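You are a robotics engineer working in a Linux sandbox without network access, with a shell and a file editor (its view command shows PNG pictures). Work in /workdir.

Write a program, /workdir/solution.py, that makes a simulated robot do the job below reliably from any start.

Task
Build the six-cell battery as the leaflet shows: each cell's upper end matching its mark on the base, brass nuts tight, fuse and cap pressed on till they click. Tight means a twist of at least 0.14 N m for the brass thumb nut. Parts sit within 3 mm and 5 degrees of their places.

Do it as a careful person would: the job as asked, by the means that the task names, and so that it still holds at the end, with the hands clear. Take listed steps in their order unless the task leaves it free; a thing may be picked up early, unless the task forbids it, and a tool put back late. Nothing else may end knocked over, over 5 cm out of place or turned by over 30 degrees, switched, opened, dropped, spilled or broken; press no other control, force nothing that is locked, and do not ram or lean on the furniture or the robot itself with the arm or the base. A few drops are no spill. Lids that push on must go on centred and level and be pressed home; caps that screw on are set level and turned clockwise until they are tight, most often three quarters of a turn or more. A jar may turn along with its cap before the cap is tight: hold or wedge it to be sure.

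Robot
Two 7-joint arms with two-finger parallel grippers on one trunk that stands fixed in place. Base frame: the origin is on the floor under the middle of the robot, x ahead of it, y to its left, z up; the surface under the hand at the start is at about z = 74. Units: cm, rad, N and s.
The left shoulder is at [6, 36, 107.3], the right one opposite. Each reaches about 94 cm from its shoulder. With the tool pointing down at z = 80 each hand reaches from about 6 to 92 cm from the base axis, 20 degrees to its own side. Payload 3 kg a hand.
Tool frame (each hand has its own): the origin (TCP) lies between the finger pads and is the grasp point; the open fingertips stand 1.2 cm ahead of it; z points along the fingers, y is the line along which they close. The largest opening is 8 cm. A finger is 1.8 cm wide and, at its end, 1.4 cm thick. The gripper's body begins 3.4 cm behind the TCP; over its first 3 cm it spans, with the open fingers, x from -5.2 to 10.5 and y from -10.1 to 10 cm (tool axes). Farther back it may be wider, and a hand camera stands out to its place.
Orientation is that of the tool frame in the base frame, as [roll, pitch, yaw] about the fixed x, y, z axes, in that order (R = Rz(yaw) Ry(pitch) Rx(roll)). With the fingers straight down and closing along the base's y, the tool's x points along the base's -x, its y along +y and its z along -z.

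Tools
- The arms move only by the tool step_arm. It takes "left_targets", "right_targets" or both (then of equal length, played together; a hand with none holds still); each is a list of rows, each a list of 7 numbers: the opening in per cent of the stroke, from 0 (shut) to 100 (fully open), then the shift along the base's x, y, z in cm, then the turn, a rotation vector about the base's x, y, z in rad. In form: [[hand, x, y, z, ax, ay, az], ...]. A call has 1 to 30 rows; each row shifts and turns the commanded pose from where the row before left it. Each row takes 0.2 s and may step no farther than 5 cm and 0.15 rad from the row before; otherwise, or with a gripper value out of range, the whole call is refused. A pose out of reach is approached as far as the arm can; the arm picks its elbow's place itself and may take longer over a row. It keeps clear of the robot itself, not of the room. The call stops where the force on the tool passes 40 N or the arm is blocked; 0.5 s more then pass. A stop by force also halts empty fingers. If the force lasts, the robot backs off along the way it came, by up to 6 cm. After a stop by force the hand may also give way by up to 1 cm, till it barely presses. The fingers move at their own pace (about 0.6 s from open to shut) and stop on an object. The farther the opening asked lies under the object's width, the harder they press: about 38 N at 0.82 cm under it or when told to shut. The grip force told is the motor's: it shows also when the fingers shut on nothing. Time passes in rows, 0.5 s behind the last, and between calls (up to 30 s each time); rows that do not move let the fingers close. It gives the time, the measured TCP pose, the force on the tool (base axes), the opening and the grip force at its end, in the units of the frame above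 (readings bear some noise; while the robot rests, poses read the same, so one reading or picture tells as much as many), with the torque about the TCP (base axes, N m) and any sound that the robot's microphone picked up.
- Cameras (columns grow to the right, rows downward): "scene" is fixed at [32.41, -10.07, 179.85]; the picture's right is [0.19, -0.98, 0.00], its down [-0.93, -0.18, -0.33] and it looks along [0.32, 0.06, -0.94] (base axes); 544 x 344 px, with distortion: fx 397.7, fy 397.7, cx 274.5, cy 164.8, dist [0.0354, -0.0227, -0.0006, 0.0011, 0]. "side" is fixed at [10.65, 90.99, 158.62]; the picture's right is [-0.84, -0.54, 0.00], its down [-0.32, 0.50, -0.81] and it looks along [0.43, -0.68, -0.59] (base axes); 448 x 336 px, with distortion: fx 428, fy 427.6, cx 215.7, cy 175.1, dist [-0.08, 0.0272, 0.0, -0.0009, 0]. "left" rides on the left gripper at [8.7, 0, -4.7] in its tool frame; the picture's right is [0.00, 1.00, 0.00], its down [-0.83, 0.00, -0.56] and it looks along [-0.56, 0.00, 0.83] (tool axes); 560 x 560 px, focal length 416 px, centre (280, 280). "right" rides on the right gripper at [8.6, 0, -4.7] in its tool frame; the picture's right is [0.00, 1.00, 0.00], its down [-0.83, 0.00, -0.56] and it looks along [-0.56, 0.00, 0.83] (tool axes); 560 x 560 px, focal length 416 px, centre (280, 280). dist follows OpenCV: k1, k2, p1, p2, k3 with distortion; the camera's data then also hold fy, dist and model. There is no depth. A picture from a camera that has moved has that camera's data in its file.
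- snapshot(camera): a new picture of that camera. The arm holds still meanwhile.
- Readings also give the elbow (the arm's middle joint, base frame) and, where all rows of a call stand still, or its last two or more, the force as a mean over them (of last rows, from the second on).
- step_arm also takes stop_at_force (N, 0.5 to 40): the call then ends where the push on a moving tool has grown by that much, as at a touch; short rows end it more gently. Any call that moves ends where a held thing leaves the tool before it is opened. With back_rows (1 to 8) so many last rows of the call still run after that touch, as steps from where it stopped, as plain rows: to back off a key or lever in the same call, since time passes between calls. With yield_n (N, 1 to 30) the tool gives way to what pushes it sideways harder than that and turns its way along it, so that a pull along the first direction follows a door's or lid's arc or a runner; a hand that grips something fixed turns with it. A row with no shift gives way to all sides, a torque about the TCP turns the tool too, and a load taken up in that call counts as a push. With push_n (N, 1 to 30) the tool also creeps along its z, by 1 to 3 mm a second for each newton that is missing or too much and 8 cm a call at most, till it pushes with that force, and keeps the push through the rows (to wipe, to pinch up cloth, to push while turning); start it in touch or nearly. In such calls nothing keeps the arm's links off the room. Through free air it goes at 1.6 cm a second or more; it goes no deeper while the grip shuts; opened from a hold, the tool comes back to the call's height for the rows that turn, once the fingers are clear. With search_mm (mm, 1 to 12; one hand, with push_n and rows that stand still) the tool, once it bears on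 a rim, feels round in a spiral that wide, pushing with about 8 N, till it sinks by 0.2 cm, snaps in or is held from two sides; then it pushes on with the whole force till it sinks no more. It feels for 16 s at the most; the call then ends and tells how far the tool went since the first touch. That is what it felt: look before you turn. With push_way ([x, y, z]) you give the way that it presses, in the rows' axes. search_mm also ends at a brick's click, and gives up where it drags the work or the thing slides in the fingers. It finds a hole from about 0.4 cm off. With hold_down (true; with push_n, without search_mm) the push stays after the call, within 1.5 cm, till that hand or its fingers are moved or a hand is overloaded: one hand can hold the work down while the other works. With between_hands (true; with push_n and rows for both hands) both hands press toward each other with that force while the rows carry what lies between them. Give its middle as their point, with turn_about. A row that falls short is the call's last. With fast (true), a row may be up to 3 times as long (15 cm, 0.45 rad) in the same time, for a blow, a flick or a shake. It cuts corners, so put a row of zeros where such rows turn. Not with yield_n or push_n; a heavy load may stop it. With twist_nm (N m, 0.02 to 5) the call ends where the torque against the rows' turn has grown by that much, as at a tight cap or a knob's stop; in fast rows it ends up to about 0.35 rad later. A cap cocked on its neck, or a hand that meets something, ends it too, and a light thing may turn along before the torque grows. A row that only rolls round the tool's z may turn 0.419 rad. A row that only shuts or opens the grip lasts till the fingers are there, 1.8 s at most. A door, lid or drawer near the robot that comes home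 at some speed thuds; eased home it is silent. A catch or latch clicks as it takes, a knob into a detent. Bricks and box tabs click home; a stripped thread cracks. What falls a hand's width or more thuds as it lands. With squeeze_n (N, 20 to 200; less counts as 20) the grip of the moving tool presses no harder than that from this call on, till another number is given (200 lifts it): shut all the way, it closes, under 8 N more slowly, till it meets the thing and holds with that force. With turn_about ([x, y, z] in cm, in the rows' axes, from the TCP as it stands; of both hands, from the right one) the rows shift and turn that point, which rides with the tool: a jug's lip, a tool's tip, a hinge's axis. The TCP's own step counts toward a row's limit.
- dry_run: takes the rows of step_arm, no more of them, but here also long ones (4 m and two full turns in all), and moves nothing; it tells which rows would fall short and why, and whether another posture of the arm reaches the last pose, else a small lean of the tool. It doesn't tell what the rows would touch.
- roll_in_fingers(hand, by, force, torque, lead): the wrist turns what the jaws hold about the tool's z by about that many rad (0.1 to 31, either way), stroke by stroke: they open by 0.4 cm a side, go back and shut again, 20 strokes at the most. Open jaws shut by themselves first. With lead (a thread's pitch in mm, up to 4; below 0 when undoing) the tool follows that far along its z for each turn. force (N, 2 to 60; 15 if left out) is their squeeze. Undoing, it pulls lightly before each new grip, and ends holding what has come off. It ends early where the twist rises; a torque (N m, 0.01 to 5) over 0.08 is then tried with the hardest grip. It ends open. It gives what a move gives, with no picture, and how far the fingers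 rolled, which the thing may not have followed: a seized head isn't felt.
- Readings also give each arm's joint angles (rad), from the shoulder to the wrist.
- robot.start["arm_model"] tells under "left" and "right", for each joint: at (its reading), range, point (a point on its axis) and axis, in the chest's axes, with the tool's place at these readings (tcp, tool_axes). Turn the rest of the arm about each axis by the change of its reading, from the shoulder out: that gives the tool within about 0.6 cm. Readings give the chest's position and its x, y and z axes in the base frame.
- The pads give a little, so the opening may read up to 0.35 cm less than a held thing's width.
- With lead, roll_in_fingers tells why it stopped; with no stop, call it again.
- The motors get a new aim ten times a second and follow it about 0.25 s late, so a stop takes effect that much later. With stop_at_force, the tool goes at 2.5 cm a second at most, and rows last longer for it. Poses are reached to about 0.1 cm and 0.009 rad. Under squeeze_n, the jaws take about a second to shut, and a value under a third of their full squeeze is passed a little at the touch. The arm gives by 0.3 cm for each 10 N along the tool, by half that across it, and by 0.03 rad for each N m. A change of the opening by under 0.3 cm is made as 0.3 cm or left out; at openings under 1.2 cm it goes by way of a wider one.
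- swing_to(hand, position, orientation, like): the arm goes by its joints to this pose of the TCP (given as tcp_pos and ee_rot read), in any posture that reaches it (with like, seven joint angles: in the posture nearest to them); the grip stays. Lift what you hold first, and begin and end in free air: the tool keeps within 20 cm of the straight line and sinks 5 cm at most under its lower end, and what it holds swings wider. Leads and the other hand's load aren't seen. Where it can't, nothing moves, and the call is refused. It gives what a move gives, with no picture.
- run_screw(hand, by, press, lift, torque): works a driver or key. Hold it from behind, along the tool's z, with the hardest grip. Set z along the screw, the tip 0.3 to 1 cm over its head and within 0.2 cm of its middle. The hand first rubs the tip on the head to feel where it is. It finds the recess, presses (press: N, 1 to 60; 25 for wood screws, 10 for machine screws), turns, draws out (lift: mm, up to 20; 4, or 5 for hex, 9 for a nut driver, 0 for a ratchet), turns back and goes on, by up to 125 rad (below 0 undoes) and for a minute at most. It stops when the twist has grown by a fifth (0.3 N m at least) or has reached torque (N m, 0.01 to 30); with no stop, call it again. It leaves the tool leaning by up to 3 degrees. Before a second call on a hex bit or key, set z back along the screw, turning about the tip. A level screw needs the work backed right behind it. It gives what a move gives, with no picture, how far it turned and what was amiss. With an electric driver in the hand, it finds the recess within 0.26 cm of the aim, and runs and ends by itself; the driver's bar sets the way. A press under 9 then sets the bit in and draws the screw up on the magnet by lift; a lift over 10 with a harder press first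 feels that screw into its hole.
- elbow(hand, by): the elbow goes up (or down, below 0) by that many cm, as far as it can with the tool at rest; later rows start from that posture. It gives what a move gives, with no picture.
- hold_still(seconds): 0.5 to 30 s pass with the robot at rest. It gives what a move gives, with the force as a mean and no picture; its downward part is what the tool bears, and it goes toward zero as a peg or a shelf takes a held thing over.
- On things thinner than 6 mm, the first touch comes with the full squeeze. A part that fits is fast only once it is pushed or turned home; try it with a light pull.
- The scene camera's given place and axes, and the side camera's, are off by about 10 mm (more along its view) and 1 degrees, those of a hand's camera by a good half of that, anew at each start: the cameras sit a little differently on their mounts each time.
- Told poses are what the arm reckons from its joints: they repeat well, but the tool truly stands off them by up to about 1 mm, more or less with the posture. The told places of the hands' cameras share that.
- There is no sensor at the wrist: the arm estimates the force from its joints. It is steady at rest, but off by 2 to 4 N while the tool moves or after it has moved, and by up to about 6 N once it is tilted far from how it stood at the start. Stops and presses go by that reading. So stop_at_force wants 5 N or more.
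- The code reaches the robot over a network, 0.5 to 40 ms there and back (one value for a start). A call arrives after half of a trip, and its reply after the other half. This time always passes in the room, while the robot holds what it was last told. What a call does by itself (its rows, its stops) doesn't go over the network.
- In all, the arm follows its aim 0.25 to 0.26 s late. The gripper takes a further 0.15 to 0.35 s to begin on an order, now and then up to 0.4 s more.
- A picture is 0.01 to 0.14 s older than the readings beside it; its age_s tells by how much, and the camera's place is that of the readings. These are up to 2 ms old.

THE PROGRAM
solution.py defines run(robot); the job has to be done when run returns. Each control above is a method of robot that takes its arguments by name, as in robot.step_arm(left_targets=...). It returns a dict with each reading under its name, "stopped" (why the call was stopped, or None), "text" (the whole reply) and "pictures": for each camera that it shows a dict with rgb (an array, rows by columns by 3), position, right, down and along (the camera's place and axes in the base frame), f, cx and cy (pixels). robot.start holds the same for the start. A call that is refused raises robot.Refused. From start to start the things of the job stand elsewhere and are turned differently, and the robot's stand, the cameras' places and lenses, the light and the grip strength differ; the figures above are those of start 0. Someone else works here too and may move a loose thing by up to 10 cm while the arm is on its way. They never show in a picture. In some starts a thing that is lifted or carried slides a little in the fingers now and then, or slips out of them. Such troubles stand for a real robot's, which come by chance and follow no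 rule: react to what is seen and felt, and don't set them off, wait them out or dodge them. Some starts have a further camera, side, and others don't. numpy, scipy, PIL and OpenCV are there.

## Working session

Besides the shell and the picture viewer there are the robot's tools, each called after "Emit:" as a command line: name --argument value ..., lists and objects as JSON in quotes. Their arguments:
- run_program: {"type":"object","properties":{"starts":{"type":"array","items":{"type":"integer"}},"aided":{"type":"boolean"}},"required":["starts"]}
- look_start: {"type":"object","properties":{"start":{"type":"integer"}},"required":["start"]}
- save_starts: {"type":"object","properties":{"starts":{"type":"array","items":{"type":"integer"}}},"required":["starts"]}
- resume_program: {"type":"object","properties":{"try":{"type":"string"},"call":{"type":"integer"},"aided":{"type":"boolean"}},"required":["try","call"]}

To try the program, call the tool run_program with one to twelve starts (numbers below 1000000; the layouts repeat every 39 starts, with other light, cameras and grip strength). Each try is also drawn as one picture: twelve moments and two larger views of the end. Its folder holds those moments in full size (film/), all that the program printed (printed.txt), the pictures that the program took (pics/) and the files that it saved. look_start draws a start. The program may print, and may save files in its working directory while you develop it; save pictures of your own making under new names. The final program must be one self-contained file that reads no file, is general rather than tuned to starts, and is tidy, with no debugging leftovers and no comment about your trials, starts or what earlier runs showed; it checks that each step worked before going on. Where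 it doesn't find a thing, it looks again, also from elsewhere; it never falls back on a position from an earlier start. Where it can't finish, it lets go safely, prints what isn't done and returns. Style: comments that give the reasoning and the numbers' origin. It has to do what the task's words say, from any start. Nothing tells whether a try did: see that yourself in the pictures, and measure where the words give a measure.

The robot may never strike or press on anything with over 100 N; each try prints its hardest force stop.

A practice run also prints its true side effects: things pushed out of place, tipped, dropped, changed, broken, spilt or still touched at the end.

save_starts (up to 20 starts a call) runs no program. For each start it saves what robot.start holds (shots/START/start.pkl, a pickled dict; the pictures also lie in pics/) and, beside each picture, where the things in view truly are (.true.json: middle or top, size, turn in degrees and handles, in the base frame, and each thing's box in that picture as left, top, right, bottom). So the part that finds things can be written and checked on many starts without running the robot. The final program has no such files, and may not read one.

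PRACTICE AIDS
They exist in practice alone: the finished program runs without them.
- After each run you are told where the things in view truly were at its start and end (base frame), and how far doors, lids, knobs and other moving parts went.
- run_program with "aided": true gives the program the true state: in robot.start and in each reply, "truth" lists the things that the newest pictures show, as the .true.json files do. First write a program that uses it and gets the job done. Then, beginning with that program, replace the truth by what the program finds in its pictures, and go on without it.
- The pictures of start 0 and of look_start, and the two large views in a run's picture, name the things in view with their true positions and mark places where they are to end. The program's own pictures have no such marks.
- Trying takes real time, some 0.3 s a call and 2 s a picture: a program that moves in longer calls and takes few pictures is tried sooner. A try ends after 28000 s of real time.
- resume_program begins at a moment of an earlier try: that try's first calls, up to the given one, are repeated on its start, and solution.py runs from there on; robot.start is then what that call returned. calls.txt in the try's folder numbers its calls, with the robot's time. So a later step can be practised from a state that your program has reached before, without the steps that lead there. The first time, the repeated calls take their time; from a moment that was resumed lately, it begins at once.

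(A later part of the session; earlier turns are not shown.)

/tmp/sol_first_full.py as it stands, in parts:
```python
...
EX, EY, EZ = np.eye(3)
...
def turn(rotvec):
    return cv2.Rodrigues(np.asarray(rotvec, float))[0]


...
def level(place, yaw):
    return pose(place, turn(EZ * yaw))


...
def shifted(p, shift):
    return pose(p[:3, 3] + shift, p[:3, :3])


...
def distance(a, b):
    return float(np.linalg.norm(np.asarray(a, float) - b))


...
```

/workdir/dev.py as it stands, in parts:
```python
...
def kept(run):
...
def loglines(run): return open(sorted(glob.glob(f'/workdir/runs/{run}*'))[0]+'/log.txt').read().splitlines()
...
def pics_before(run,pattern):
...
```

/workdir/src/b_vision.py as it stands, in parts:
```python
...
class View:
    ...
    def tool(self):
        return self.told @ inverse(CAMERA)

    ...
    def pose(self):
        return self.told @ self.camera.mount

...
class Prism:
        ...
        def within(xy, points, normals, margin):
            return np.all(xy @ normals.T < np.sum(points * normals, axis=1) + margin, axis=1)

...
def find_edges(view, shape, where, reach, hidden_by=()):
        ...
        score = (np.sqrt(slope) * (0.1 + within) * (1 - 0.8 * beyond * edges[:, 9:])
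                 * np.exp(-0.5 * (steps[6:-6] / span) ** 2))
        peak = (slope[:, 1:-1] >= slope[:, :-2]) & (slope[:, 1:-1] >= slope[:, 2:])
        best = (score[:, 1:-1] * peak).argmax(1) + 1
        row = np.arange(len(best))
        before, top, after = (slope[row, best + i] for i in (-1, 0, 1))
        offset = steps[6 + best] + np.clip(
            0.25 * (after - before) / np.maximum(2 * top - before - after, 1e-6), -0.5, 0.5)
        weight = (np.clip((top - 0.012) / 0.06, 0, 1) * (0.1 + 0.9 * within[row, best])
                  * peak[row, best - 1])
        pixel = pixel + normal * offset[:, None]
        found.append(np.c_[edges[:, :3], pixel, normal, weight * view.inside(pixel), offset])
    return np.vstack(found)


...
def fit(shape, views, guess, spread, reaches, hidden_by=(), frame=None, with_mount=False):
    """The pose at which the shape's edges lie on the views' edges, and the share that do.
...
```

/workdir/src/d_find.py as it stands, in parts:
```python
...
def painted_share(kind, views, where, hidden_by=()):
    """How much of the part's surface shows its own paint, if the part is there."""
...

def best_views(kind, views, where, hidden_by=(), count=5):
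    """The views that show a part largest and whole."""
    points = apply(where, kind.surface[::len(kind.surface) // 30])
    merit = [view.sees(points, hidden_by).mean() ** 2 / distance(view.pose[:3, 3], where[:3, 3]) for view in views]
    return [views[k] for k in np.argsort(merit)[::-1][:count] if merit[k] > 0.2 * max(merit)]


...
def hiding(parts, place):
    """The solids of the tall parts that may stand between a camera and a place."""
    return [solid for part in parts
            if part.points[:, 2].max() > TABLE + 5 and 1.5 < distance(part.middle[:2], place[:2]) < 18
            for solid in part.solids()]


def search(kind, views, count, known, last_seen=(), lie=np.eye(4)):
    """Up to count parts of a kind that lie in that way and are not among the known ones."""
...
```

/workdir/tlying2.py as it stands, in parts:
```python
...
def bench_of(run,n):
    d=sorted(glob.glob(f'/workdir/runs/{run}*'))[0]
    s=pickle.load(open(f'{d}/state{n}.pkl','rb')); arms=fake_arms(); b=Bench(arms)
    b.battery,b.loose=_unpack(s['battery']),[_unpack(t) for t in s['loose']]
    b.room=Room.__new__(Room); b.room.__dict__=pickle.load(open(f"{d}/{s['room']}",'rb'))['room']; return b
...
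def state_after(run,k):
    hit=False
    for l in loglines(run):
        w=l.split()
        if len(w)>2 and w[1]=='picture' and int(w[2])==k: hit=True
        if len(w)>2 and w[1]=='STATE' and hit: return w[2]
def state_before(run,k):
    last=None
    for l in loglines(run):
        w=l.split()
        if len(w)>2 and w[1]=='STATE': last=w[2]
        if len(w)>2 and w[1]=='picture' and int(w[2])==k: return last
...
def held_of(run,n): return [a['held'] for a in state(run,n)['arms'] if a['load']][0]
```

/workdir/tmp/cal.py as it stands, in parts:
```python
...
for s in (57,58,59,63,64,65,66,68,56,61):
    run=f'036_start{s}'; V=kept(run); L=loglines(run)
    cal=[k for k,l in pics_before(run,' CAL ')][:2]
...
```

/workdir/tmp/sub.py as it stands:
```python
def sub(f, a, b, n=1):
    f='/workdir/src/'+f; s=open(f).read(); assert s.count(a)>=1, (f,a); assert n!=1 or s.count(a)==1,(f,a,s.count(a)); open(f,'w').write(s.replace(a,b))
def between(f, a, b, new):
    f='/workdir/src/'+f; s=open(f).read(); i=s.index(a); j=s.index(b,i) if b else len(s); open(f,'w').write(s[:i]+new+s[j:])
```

View /workdir/pics/a.png

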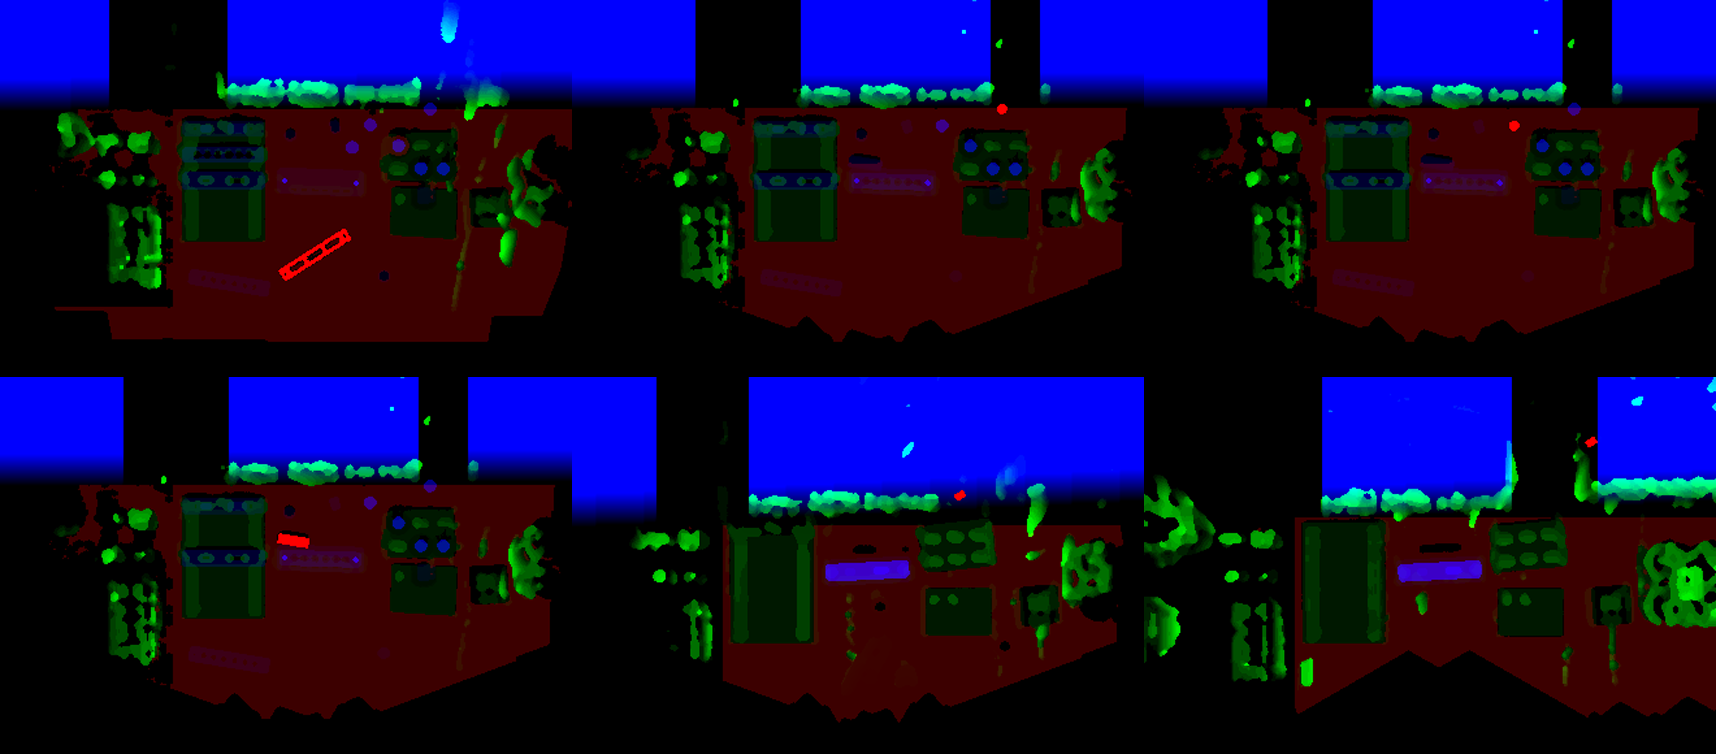

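```bash
cd /workdir && ./lg 036_start64 | sed -n '/PRESSED 20/,$p' | grep -vE "picture|swing_to|STATE|DRY" | sed -E 's/ J\[[^]]*\]//' | sed -E 's/(TRUTH).*(red socket cap[^ ]* [^ ]* [^ ]*).*/\1 \2/' | cut -c1-210 | head -60
```

```text
 945.5 PRESSED 20 0.1 True
 949.1     +'right': 1} t=739.8 R[66.16, -2.65, 88.14] F[-1.2, -0.7, -1.2] w0.0 | 
 949.6     +'right': 2} t=741.2 R[66.39, -8.62, 94.07] F[-1.2, -1.5, -0.2] w8.0 | 
 950.7     +'right': 3} t=742.5 R[65.82, 3.45, 94.06] F[-0.4, -1.9, -1.3] w8.0 | 
 952.4 LOCATE 2 0.53 0.37 [66.071  0.646 74.   ] [-0.017 -0.012 -0.    -0.    -0.     0.002]
 952.6 SEEN fuse 0.3 [ 2.88   0.091 10.572  3.48   0.092 10.571]
 953.4 TRUTH base[66.0, 0.5, 79.4]y-87t0 purple fuse[66.2, -2.6, 84.9]y93t0
 954.0 TROUBLE there is no way to take the cap
 954.6 TRUTH red socket cap[83.4, -20.8, 74.8]y123t0
 954.9     +'right': 2} t=744.7 R[65.86, 3.35, 100.1] F[-0.1, -1.9, -1.6] w8.0 | 
 966.7     +'left': 1} t=765.0 L[66.43, 0.72, 102.86] F[1.1, 0.3, -0.6] w8.0 | 
 978.4     +'right': 1} t=785.1 R[66.43, -0.77, 102.84] F[-0.9, -2.7, -0.3] w8.0 | 
 979.3 SURVEYED
 998.4 FOUND base[66.1  0.6 74.6]t0s0.44 cap[ 83.5 -20.7  74.8]t3s0.86
1001.6 PICK 5.7 right cap
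1002.7     +'right': 15} t=804.3 R[78.55, -24.05, 83.92] F[-1.1, -1.3, -0.7] w6.0 | 
1003.7     +'right': 2} t=805.3 R[86.4, -23.06, 85.18] F[-1.8, -0.8, -1.2] w6.0 | 
1004.4 INSPECT cap 0.97 [ 83.442 -20.715  74.049] 0 [ 0.02   0.083  0.009  0.05  -0.024  0.007]
1004.8 PICK 5.75 right cap
1005.3     +'right': 2} t=807.0 R[83.32, -21.84, 78.84] F[-1.2, -1.4, -0.8] w3.1 | 
1005.5     +'right': 1, 'stop_at_force': 8} t=807.7 R[83.33, -21.84, 78.83] F[-1.2, -1.4, -0.7] w3.1 | 
1006.2 TAKE right cap 0.92 cost 3.3 lean 17 False [-0.042 -0.007  0.    -0.     0.     0.004]
1006.7     +'right': 3, 'stop_at_force': 7} t=809.5 R[83.45, -21.01, 75.89] F[-2.0, -1.4, -0.3] w3.1 | 
1007.4     +'right': 1, 'squeeze_n': 200} t=810.8 R[83.47, -21.02, 75.93] F[-1.1, -1.2, -0.4] w1.31 | 
1007.4 GRIP 1.31 1.35
1008.1     +'right': 3} t=811.9 R[83.46, -21.03, 79.46] F[0.8, -0.9, -0.2] w1.31 | 
1008.5 HELD cap 0.56 1 [ 0.41   0.034  0.064  0.005 -0.022  0.001]
1008.7 PUT right cap (0, 0) (0.0, 10.1)
1010.3     +'right': 30} t=814.5 R[80.85, -15.74, 92.39] F[-1.6, -1.7, -1.4] w0.0 | heard: thud / stopped in row 10 (right hand): the held thing left the tool; the commanded pose is now the measured one
1010.3 TROUBLE the cap slipped out of the fingers
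1010.8 TRUTH red socket cap[95.8, -34.5, 74.9]y-53t85
1011.2     +'right': 2} t=815.4 R[80.85, -15.73, 99.95] F[-1.4, -1.7, -1.0] w0.0 | 
1022.6     +'left': 1} t=834.6 L[73.75, 17.38, 110.88] F[1.1, 0.5, 1.2] w8.0 | 
1024.0     +'right': 1} t=839.5 R[40.0, -50.0, 110.02] F[-0.6, -1.9, 0.1] w7.98 | 
1034.2     +'right': 1} t=855.9 R[73.8, -17.34, 110.81] F[0.4, -2.2, 0.3] w7.98 | 
1035.1 SURVEYED
1050.5 FOUND base[66.1  0.6 74.6]t0s0.47 cap[ 95.8 -34.4  74.8]t8s0.43
1050.6 TROUBLE there is no way to take the cap
1054.4 TRUTH red socket cap[95.8, -34.5, 74.9]y-53t85
1063.8     +'left': 1} t=887.2 L[68.68, 4.0, 108.83] F[1.5, -0.2, -0.8] w8.0 | 
1075.7     +'right': 1} t=908.7 R[68.68, -4.01, 108.83] F[-1.0, -2.6, -0.5] w7.98 | 
1077.1 SURVEYED
1091.8 FOUND base[66.1  0.6 74.6]t0s0.41 cap[ 95.8 -34.4  74.9]t5s0.56
1091.9 TROUBLE there is no way to take the cap
1095.5 TRUTH red socket cap[95.8, -34.5, 74.9]y-53t85
1104.9 SWING REFUSED
1105.5     +'left': 4} t=940.9 L[72.09, 9.66, 104.76] F[0.5, 1.0, -0.8] w8.0 | 
1106.3     +'left': 1} t=941.6 L[72.09, 9.65, 104.81] F[0.0, 1.1, -0.3] w8.0 | 
1116.1 SWING REFUSED
1116.7     +'right': 4} t=960.4 R[72.15, -9.94, 104.83] F[0.0, -1.3, -0.3] w7.98 | 
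1117.4     +'right': 1} t=961.2 R[72.15, -9.91, 104.87] F[-0.1, -1.4, -0.1] w7.98 | 
1118.7 SURVEYED
1132.9 FOUND base[66.1  0.6 74.6]t0s0.44 cap[64.9 40.2 74.9]t1s0.39
1136.0 PICK 0.26 left cap
1136.8     +'left': 8} t=980.0 L[61.71, 37.64, 84.82] F[0.6, 0.9, 0.8] w6.0 | 
1137.6     +'left': 2} t=981.0 L[68.01, 42.62, 84.79] F[0.8, 1.7, 0.8] w6.0 | 
1138.3 INSPECT cap 0.34 [64.738 40.488 74.109] 2 [ 0.025 -0.304  0.018 -0.014  0.009  0.083]
1138.6 PICK 0.41 left cap
1139.0     +'left': 2} t=982.8 L[64.7, 40.51, 78.68] F[1.5, -0.4, 0.3] w3.4 | 
1139.3     +'left': 1, 'stop_at_force': 8} t=983.5 L[64.71, 40.52, 78.68] F[1.5, -0.3, 0.4] w3.4 | 
```

```bash
cd /workdir && for s in 68 56; do echo == $s; ./lg 036_start$s | grep -B9 -A1 "TROUBLE the hand did not" | grep -vE "picture|swing_to|STATE|DRY" | sed -E 's/ J\[[^]]*\]//' | sed -E 's/(TRUTH).*(grey cell holder[^ ]* [^ ]* [^ ]*).*/\1 \2/' | cut -c1-230; done; ./ls_ 036_start68 400 | grep -E "FOUND|TRUTH.*grey|grey" | sed -E 's/(TRUTH|FOUND).*(grey [^]]*\][^ ]*).*/\1 \2/' | cut -c1-150 | head -40; grep -h INSPECT runs/036*/log.txt | awk '{for(i=3;i<=NF;i++) if($i ~ /^[01]\.[0-9]+$/){print $3,$i; break}}' | sort -k1,1 -k2,2n | awk '{a[$1]=a[$1]" "$2} END{for(k in a) print k, substr(a[k],1,70)}'
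```

```text
== 68
 747.1 INSPECT grey holder 0.8 [31.49  33.517 73.946] 0 [-0.029 -0.075  0.024  0.001  0.003  0.001]
 747.6     +elbow {'hand': 'left', 'by': 30} t=580.6 L[31.71, 38.43, 84.43] F[1.9, 0.1, 1.4] w6.0 | 
 748.3     +'left': 4} t=582.5 L[31.67, 38.4, 100.0] F[0.2, 0.0, -0.1] w6.0 | 
 749.9 PICK 0.13 left grey holder
 751.3     +'left': 11} t=589.9 L[31.49, 39.34, 89.3] F[0.8, -0.8, 0.7] w4.0 | 
 751.7     +'left': 3, 'stop_at_force': 8} t=590.8 L[31.53, 39.15, 88.39] F[1.7, 0.1, -0.4] w4.0 | 
 751.7 TROUBLE the hand did not get to the grey holder
 752.4 TRUTH grey cell holder[31.6, 33.5, 74.6]y-57t0
== 56
 518.2     +'left': 13} t=412.3 L[68.65, 19.59, 82.91] F[2.2, -0.4, -1.2] w6.0 | 
 519.5     +'left': 2} t=413.3 L[66.24, 12.76, 82.97] F[2.7, 1.7, -1.8] w6.0 | 
 520.6 INSPECT plus cell 0.6 [66.186 17.675 75.004] 88 [ 0.107  0.018  0.054 -0.006 -0.016 -0.077]
 521.4 PICK 4.16 left plus cell
 522.0     +'left': 4} t=415.6 L[69.16, 16.22, 79.23] F[1.9, -0.1, -1.7] w3.31 | 
 522.3     +'left': 1, 'stop_at_force': 8} t=416.3 L[69.16, 16.21, 79.22] F[1.9, -0.1, -1.8] w3.31 | 
 522.3 TROUBLE the hand did not get to the plus cell
 523.0 TRUTH grey cell holder[46.7, 22.7, 74.6]y-19t0
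 181.4 FOUND grey [39.  38.3 74.5]t0s0.91
 329.7 FOUND grey [39.  38.3 74.5]t1s0.95
 398.3 TRUTH grey cell holder[39.2, 38.3, 74.6]y-52t0
 432.0 TRUTH grey cell holder[39.2, 38.3, 74.6]y-52t0
 467.1 TRUTH grey cell holder[39.2, 38.3, 74.6]y-52t0
 518.2 TRUTH grey cell holder[39.2, 38.3, 74.6]y-52t0
 557.8 TRUTH grey cell holder[39.2, 38.3, 74.6]y-52t0
 609.3 TRUTH grey cell holder[39.2, 38.3, 74.6]y-52t0
 650.8 TRUTH grey cell holder[39.2, 38.3, 74.6]y-52t0
 652.0 PICK 0.14 left grey holder
 657.0 INSPECT grey holder 0.85 [39.043 38.288 73.954] 0 [ 0.005 -0.03   0.006  0.012  0.003  0.001]
 659.2 PICK 0.13 left grey holder
 661.6 TAKE left grey holder 0.0 cost 0.0 lean 0 True [0. 0. 0. 0. 0. 0.]
 661.6 TROUBLE the grey holder is no longer where it was
 662.2 TRUTH grey cell holder[31.6, 33.5, 74.6]y-57t0
 738.5 FOUND grey [31.4 33.5 74.5]t0s0.81
 743.6 PICK 0.12 left grey holder
 747.1 INSPECT grey holder 0.8 [31.49  33.517 73.946] 0 [-0.029 -0.075  0.024  0.001  0.003  0.001]
 749.9 PICK 0.13 left grey holder
 751.7 TROUBLE the hand did not get to the grey holder
 752.4 TRUTH grey cell holder[31.6, 33.5, 74.6]y-57t0
 831.7 FOUND base[53.8 14.1 74.6]t0s0.49 conta[73.3 34.1 75.1]t3s0.66 cover[63.5 31.5 75.8]t1s0.95 nut[63.2  1.5 74.7]t2s0.82 cap[ 54.3 -60.7  75.4]t3
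 831.7 TROUBLE the grey holder was not found
 837.8 TRUTH grey cell holder[31.6, 33.5, 74.6]y-57t0
 909.0 FOUND grey [48.  45.7 76.5]t17s0.33
 913.6 PICK 0.74 left grey holder
 917.3 INSPECT grey holder 0.12 [48.057 45.769 75.513] 26 [-0.019 -0.182 -0.408  0.154  0.033 -0.014]
 917.3 TROUBLE the grey holder is no longer where it was
 917.9 TRUTH grey cell holder[31.6, 33.5, 74.6]y-57t0
 967.6 FOUND grey [49.4 46.2 75. ]t10s0.35
 971.8 PICK 0.49 left grey holder
 974.5 INSPECT grey holder 0.24 [49.691 46.404 73.448] 11 [ 0.277 -0.076 -1.014 -0.358  0.01   0.001]
 974.5 TROUBLE the grey holder is no longer where it was
 975.2 TRUTH grey cell holder[31.6, 33.5, 74.6]y-57t0
1026.5 FOUND grey [31.4 33.5 74.5]t0s0.81
1030.5 PICK 0.15 right grey holder
1034.3 INSPECT grey holder 0.83 [31.544 33.38  73.986] 0 [-0.163 -0.023  0.07   0.007 -0.011 -0.002]
1034.7 PICK 0.15 right grey holder
1035.9 TAKE right grey holder 0.85 cost 0.0 lean 0 True [ 0.007 -0.007  0.001  0.    -0.001  0.   ]
1038.5 HELD grey holder 0.74 1 [-0.026  0.021  0.015 -0.001 -0.001  0.002]
cap  0.34 0.34 0.93 0.94 0.96 0.97 0.97 0.97 0.97 0.97 0.98
nut  0.49 0.6 0.61 0.62 0.62 0.65 0.65 0.65 0.67 0.72 0.72 0.72 0.74 0.75 
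base  0.75 0.9 0.9 0.92
grey  0.12 0.24 0.64 0.7 0.74 0.78 0.79 0.8 0.81 0.82 0.83 0.83 0.83 0.85 0
minus  0.18 0.2 0.22 0.23 0.23 0.24 0.25 0.27 0.27 0.27 0.28 0.28 0.3 0.31 0
link  0.79 0.8 0.81 0.81 0.83 0.86 0.88 0.88 0.88 0.88 0.89 0.9 0.91 0.91
plus  0.1 0.33 0.36 0.36 0.36 0.4 0.42 0.43 0.44 0.48 0.48 0.48 0.5 0.5 0.5
fuse  0.42 0.47 0.47 0.51 0.53 0.54 0.57 0.6 0.62 0.62 0.64 0.66 0.66 0.67 
cover  0.49 0.53 0.68 0.8 0.85 0.87 0.93 0.93 0.93 0.94 0.95 0.96 0.96
contact  0.58 0.61 0.62 0.63 0.73 0.74 0.75 0.75 0.76 0.77 0.78 0.79 0.79 0.8 
black  0.69 0.75 0.76 0.76 0.78 0.86 0.87 0.87 0.88 0.9 0.91 0.92 0.92 0.94 
```

```bash
cd /workdir && cat > tmp/e1.py <<'E'
exec(open('tmp/sub.py').read())
sub('b_vision.py',"""        weight = (np.clip((top - 0.012) / 0.06, 0, 1) * (0.1 + 0.9 * within[row, best])
""","""        # Sheen can wash the paint out, so a sharp edge counts for something without it.
        weight = (np.clip((top - 0.012) / 0.06, 0, 1) * (0.3 + 0.7 * within[row, best])
""")
sub('d_find.py',"""def best_views(""","""def confirm(kind, views, guess, spread, reaches, hidden_by=(), frame=None, shape=None):
    \"\"\"Fit a part that is known to be near the guess: its pose, and a score from 0 to 1.

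    From close by, glare may cover a whole face, so the paint only makes half of the score.\"\"\"
    where, share = fit(shape or kind.shape, views, guess, spread, reaches, hidden_by, frame)
    return where, share * (1 + painted_share(kind, views, where, hidden_by)) / 2


def best_views(""")
E
python3 tmp/e1.py; cat > tmp/conf.py <<'E'
from tlying2 import *
import re,collections
rng=np.random.default_rng(0); R=collections.defaultdict(lambda:([],[],[],[],[],[]))
for s in (56,57,58,59,61,63,64,65,66,67,68):
    run=f'036_start{s}'; V=kept(run); L=loglines(run)
    for k,l in pics_before(run,' TAKE '):
        name=re.search(r'TAKE \w+ (.*?) \d',l)[1]
        if name=='base': continue
        b=bench_of(run,state_before(run,k)); v=V[k]
        p=min([p for p in b.loose if p.kind.name==name],key=lambda p:distance(p.middle,v.tool[:3,3])); hid=b.hiding(p)
        gone='no longer' in L[L.index(l)+1]
        f=lambda w:confirm(p.kind,[v],w,[0.2,0.2,0.003,0.001,0.001,0.01],(0.2,0.1,0.05),hid,level(p.middle,0))[1]
        sc=f(p.pose)
        if gone: print('gone?',s,name,round(sc,2)); continue
        R[name][0].append(sc)
        for _ in range(2):
            a=rng.uniform(0,6.28); R[name][1].append(f(shifted(p.pose,rng.uniform(1,4)*np.array([np.cos(a),np.sin(a),0]))))
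        nxt=[x for x in L[L.index(l):L.index(l)+14] if ' HELD ' in x]
        if nxt:
            try: held=held_of(run,state_after(run,k+1))
            except Exception: continue
            v=V[k+1]; g=lambda h:confirm(p.kind,[v],v.tool@h,[0.3,0.1,0.3,0.01,0.1,0.01],(0.3,0.15,0.07,0.04),(),v.tool@pose((0,0,.6)))[1]
            R[name][2].append(g(held)); R[name][3]+=[] if 0 else [] if 0 else [] if 0 else [] if 0 else [] if 0 else [] if 0 else [] if 0 else [] if 0 else [] if 0 else [] if 0 else [] if 0 else [] if 0 else [] if 0 else [] if 0 else [] if 0 else [] if 0 else [] if 0 else [] if 0 else [] if 0 else []
E
python3 - <<'E'
s=open('/workdir/tmp/conf.py').read()
s=s[:s.index('            R[name][2].append')]+"""            R[name][2].append(g(held)); R[name][3].extend([g(pose((0,0,0.8))@held),g(pose((0,0,.6),turn(0.5*EY))@pose((0,0,-.6))@held)])
q=lambda a:np.percentile(a,[0,10,50,90,100]).round(2)
for n,r in R.items(): print(n.ljust(14),'take',q(r[0]),'off',q(r[1])[2:],'held',q(r[2]),'off',q(r[3])[2:])
"""
open('/workdir/tmp/conf.py','w').write(s)
E
PYTHONPATH=$PYTHONPATH:/workdir python3 tmp/conf.py
```

```text
gone? 56 link strip 0.0
gone? 57 grey holder 0.0
gone? 58 contact board 0.0
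gone? 63 cover 0.65
gone? 66 nut 0.0
gone? 66 fuse 0.29
gone? 66 fuse 0.33
gone? 66 fuse 0.28
gone? 66 fuse 0.33
gone? 66 fuse 0.35
gone? 66 fuse 0.34
gone? 68 grey holder 0.0
gone? 68 fuse 0.46
gone? 68 cap 0.12
link strip     take [0.69 0.82 0.9  0.96 0.97] off [0.04 0.22 0.52] held [0.72 0.78 0.87 0.9  0.91] off [0.26 0.57 0.58]
black holder   take [0.73 0.76 0.88 0.9  0.94] off [0.06 0.14 0.7 ] held [0.77 0.79 0.86 0.9  0.91] off [0.13 0.2  0.25]
plus cell      take [0.43 0.61 0.73 0.83 0.85] off [0.04 0.11 0.36] held [0.44 0.64 0.73 0.81 0.84] off [0.2  0.39 0.5 ]
minus cell     take [0.37 0.49 0.59 0.67 0.83] off [0.02 0.06 0.15] held [0.61 0.65 0.74 0.79 0.84] off [0.15 0.35 0.38]
grey holder    take [0.77 0.81 0.89 0.95 0.95] off [0.05 0.27 0.72] held [0.42 0.65 0.74 0.84 0.87] off [0.07 0.12 0.13]
contact board  take [0.55 0.63 0.78 0.82 0.83] off [0.07 0.13 0.21] held [0.64 0.69 0.71 0.8  0.82] off [0.13 0.46 0.69]
cover          take [0.47 0.68 0.9  0.96 0.96] off [0.06 0.13 0.62] held [0.46 0.78 0.83 0.91 0.91] off [0.19 0.29 0.73]
nut            take [0.58 0.62 0.72 0.8  0.83] off [0.   0.07 0.11] held [0.44 0.63 0.69 0.74 0.74] off [0.23 0.29 0.47]
fuse           take [0.32 0.56 0.74 0.82 0.83] off [0.   0.15 0.19] held [0.66 0.66 0.74 0.87 0.91] off [0.19 0.38 0.41]
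cap            take [0.25 0.33 0.86 0.98 0.99] off [0.   0.16 0.26] held [0.72 0.77 0.9  0.98 0.99] off [0.24 0.37 0.44]
```

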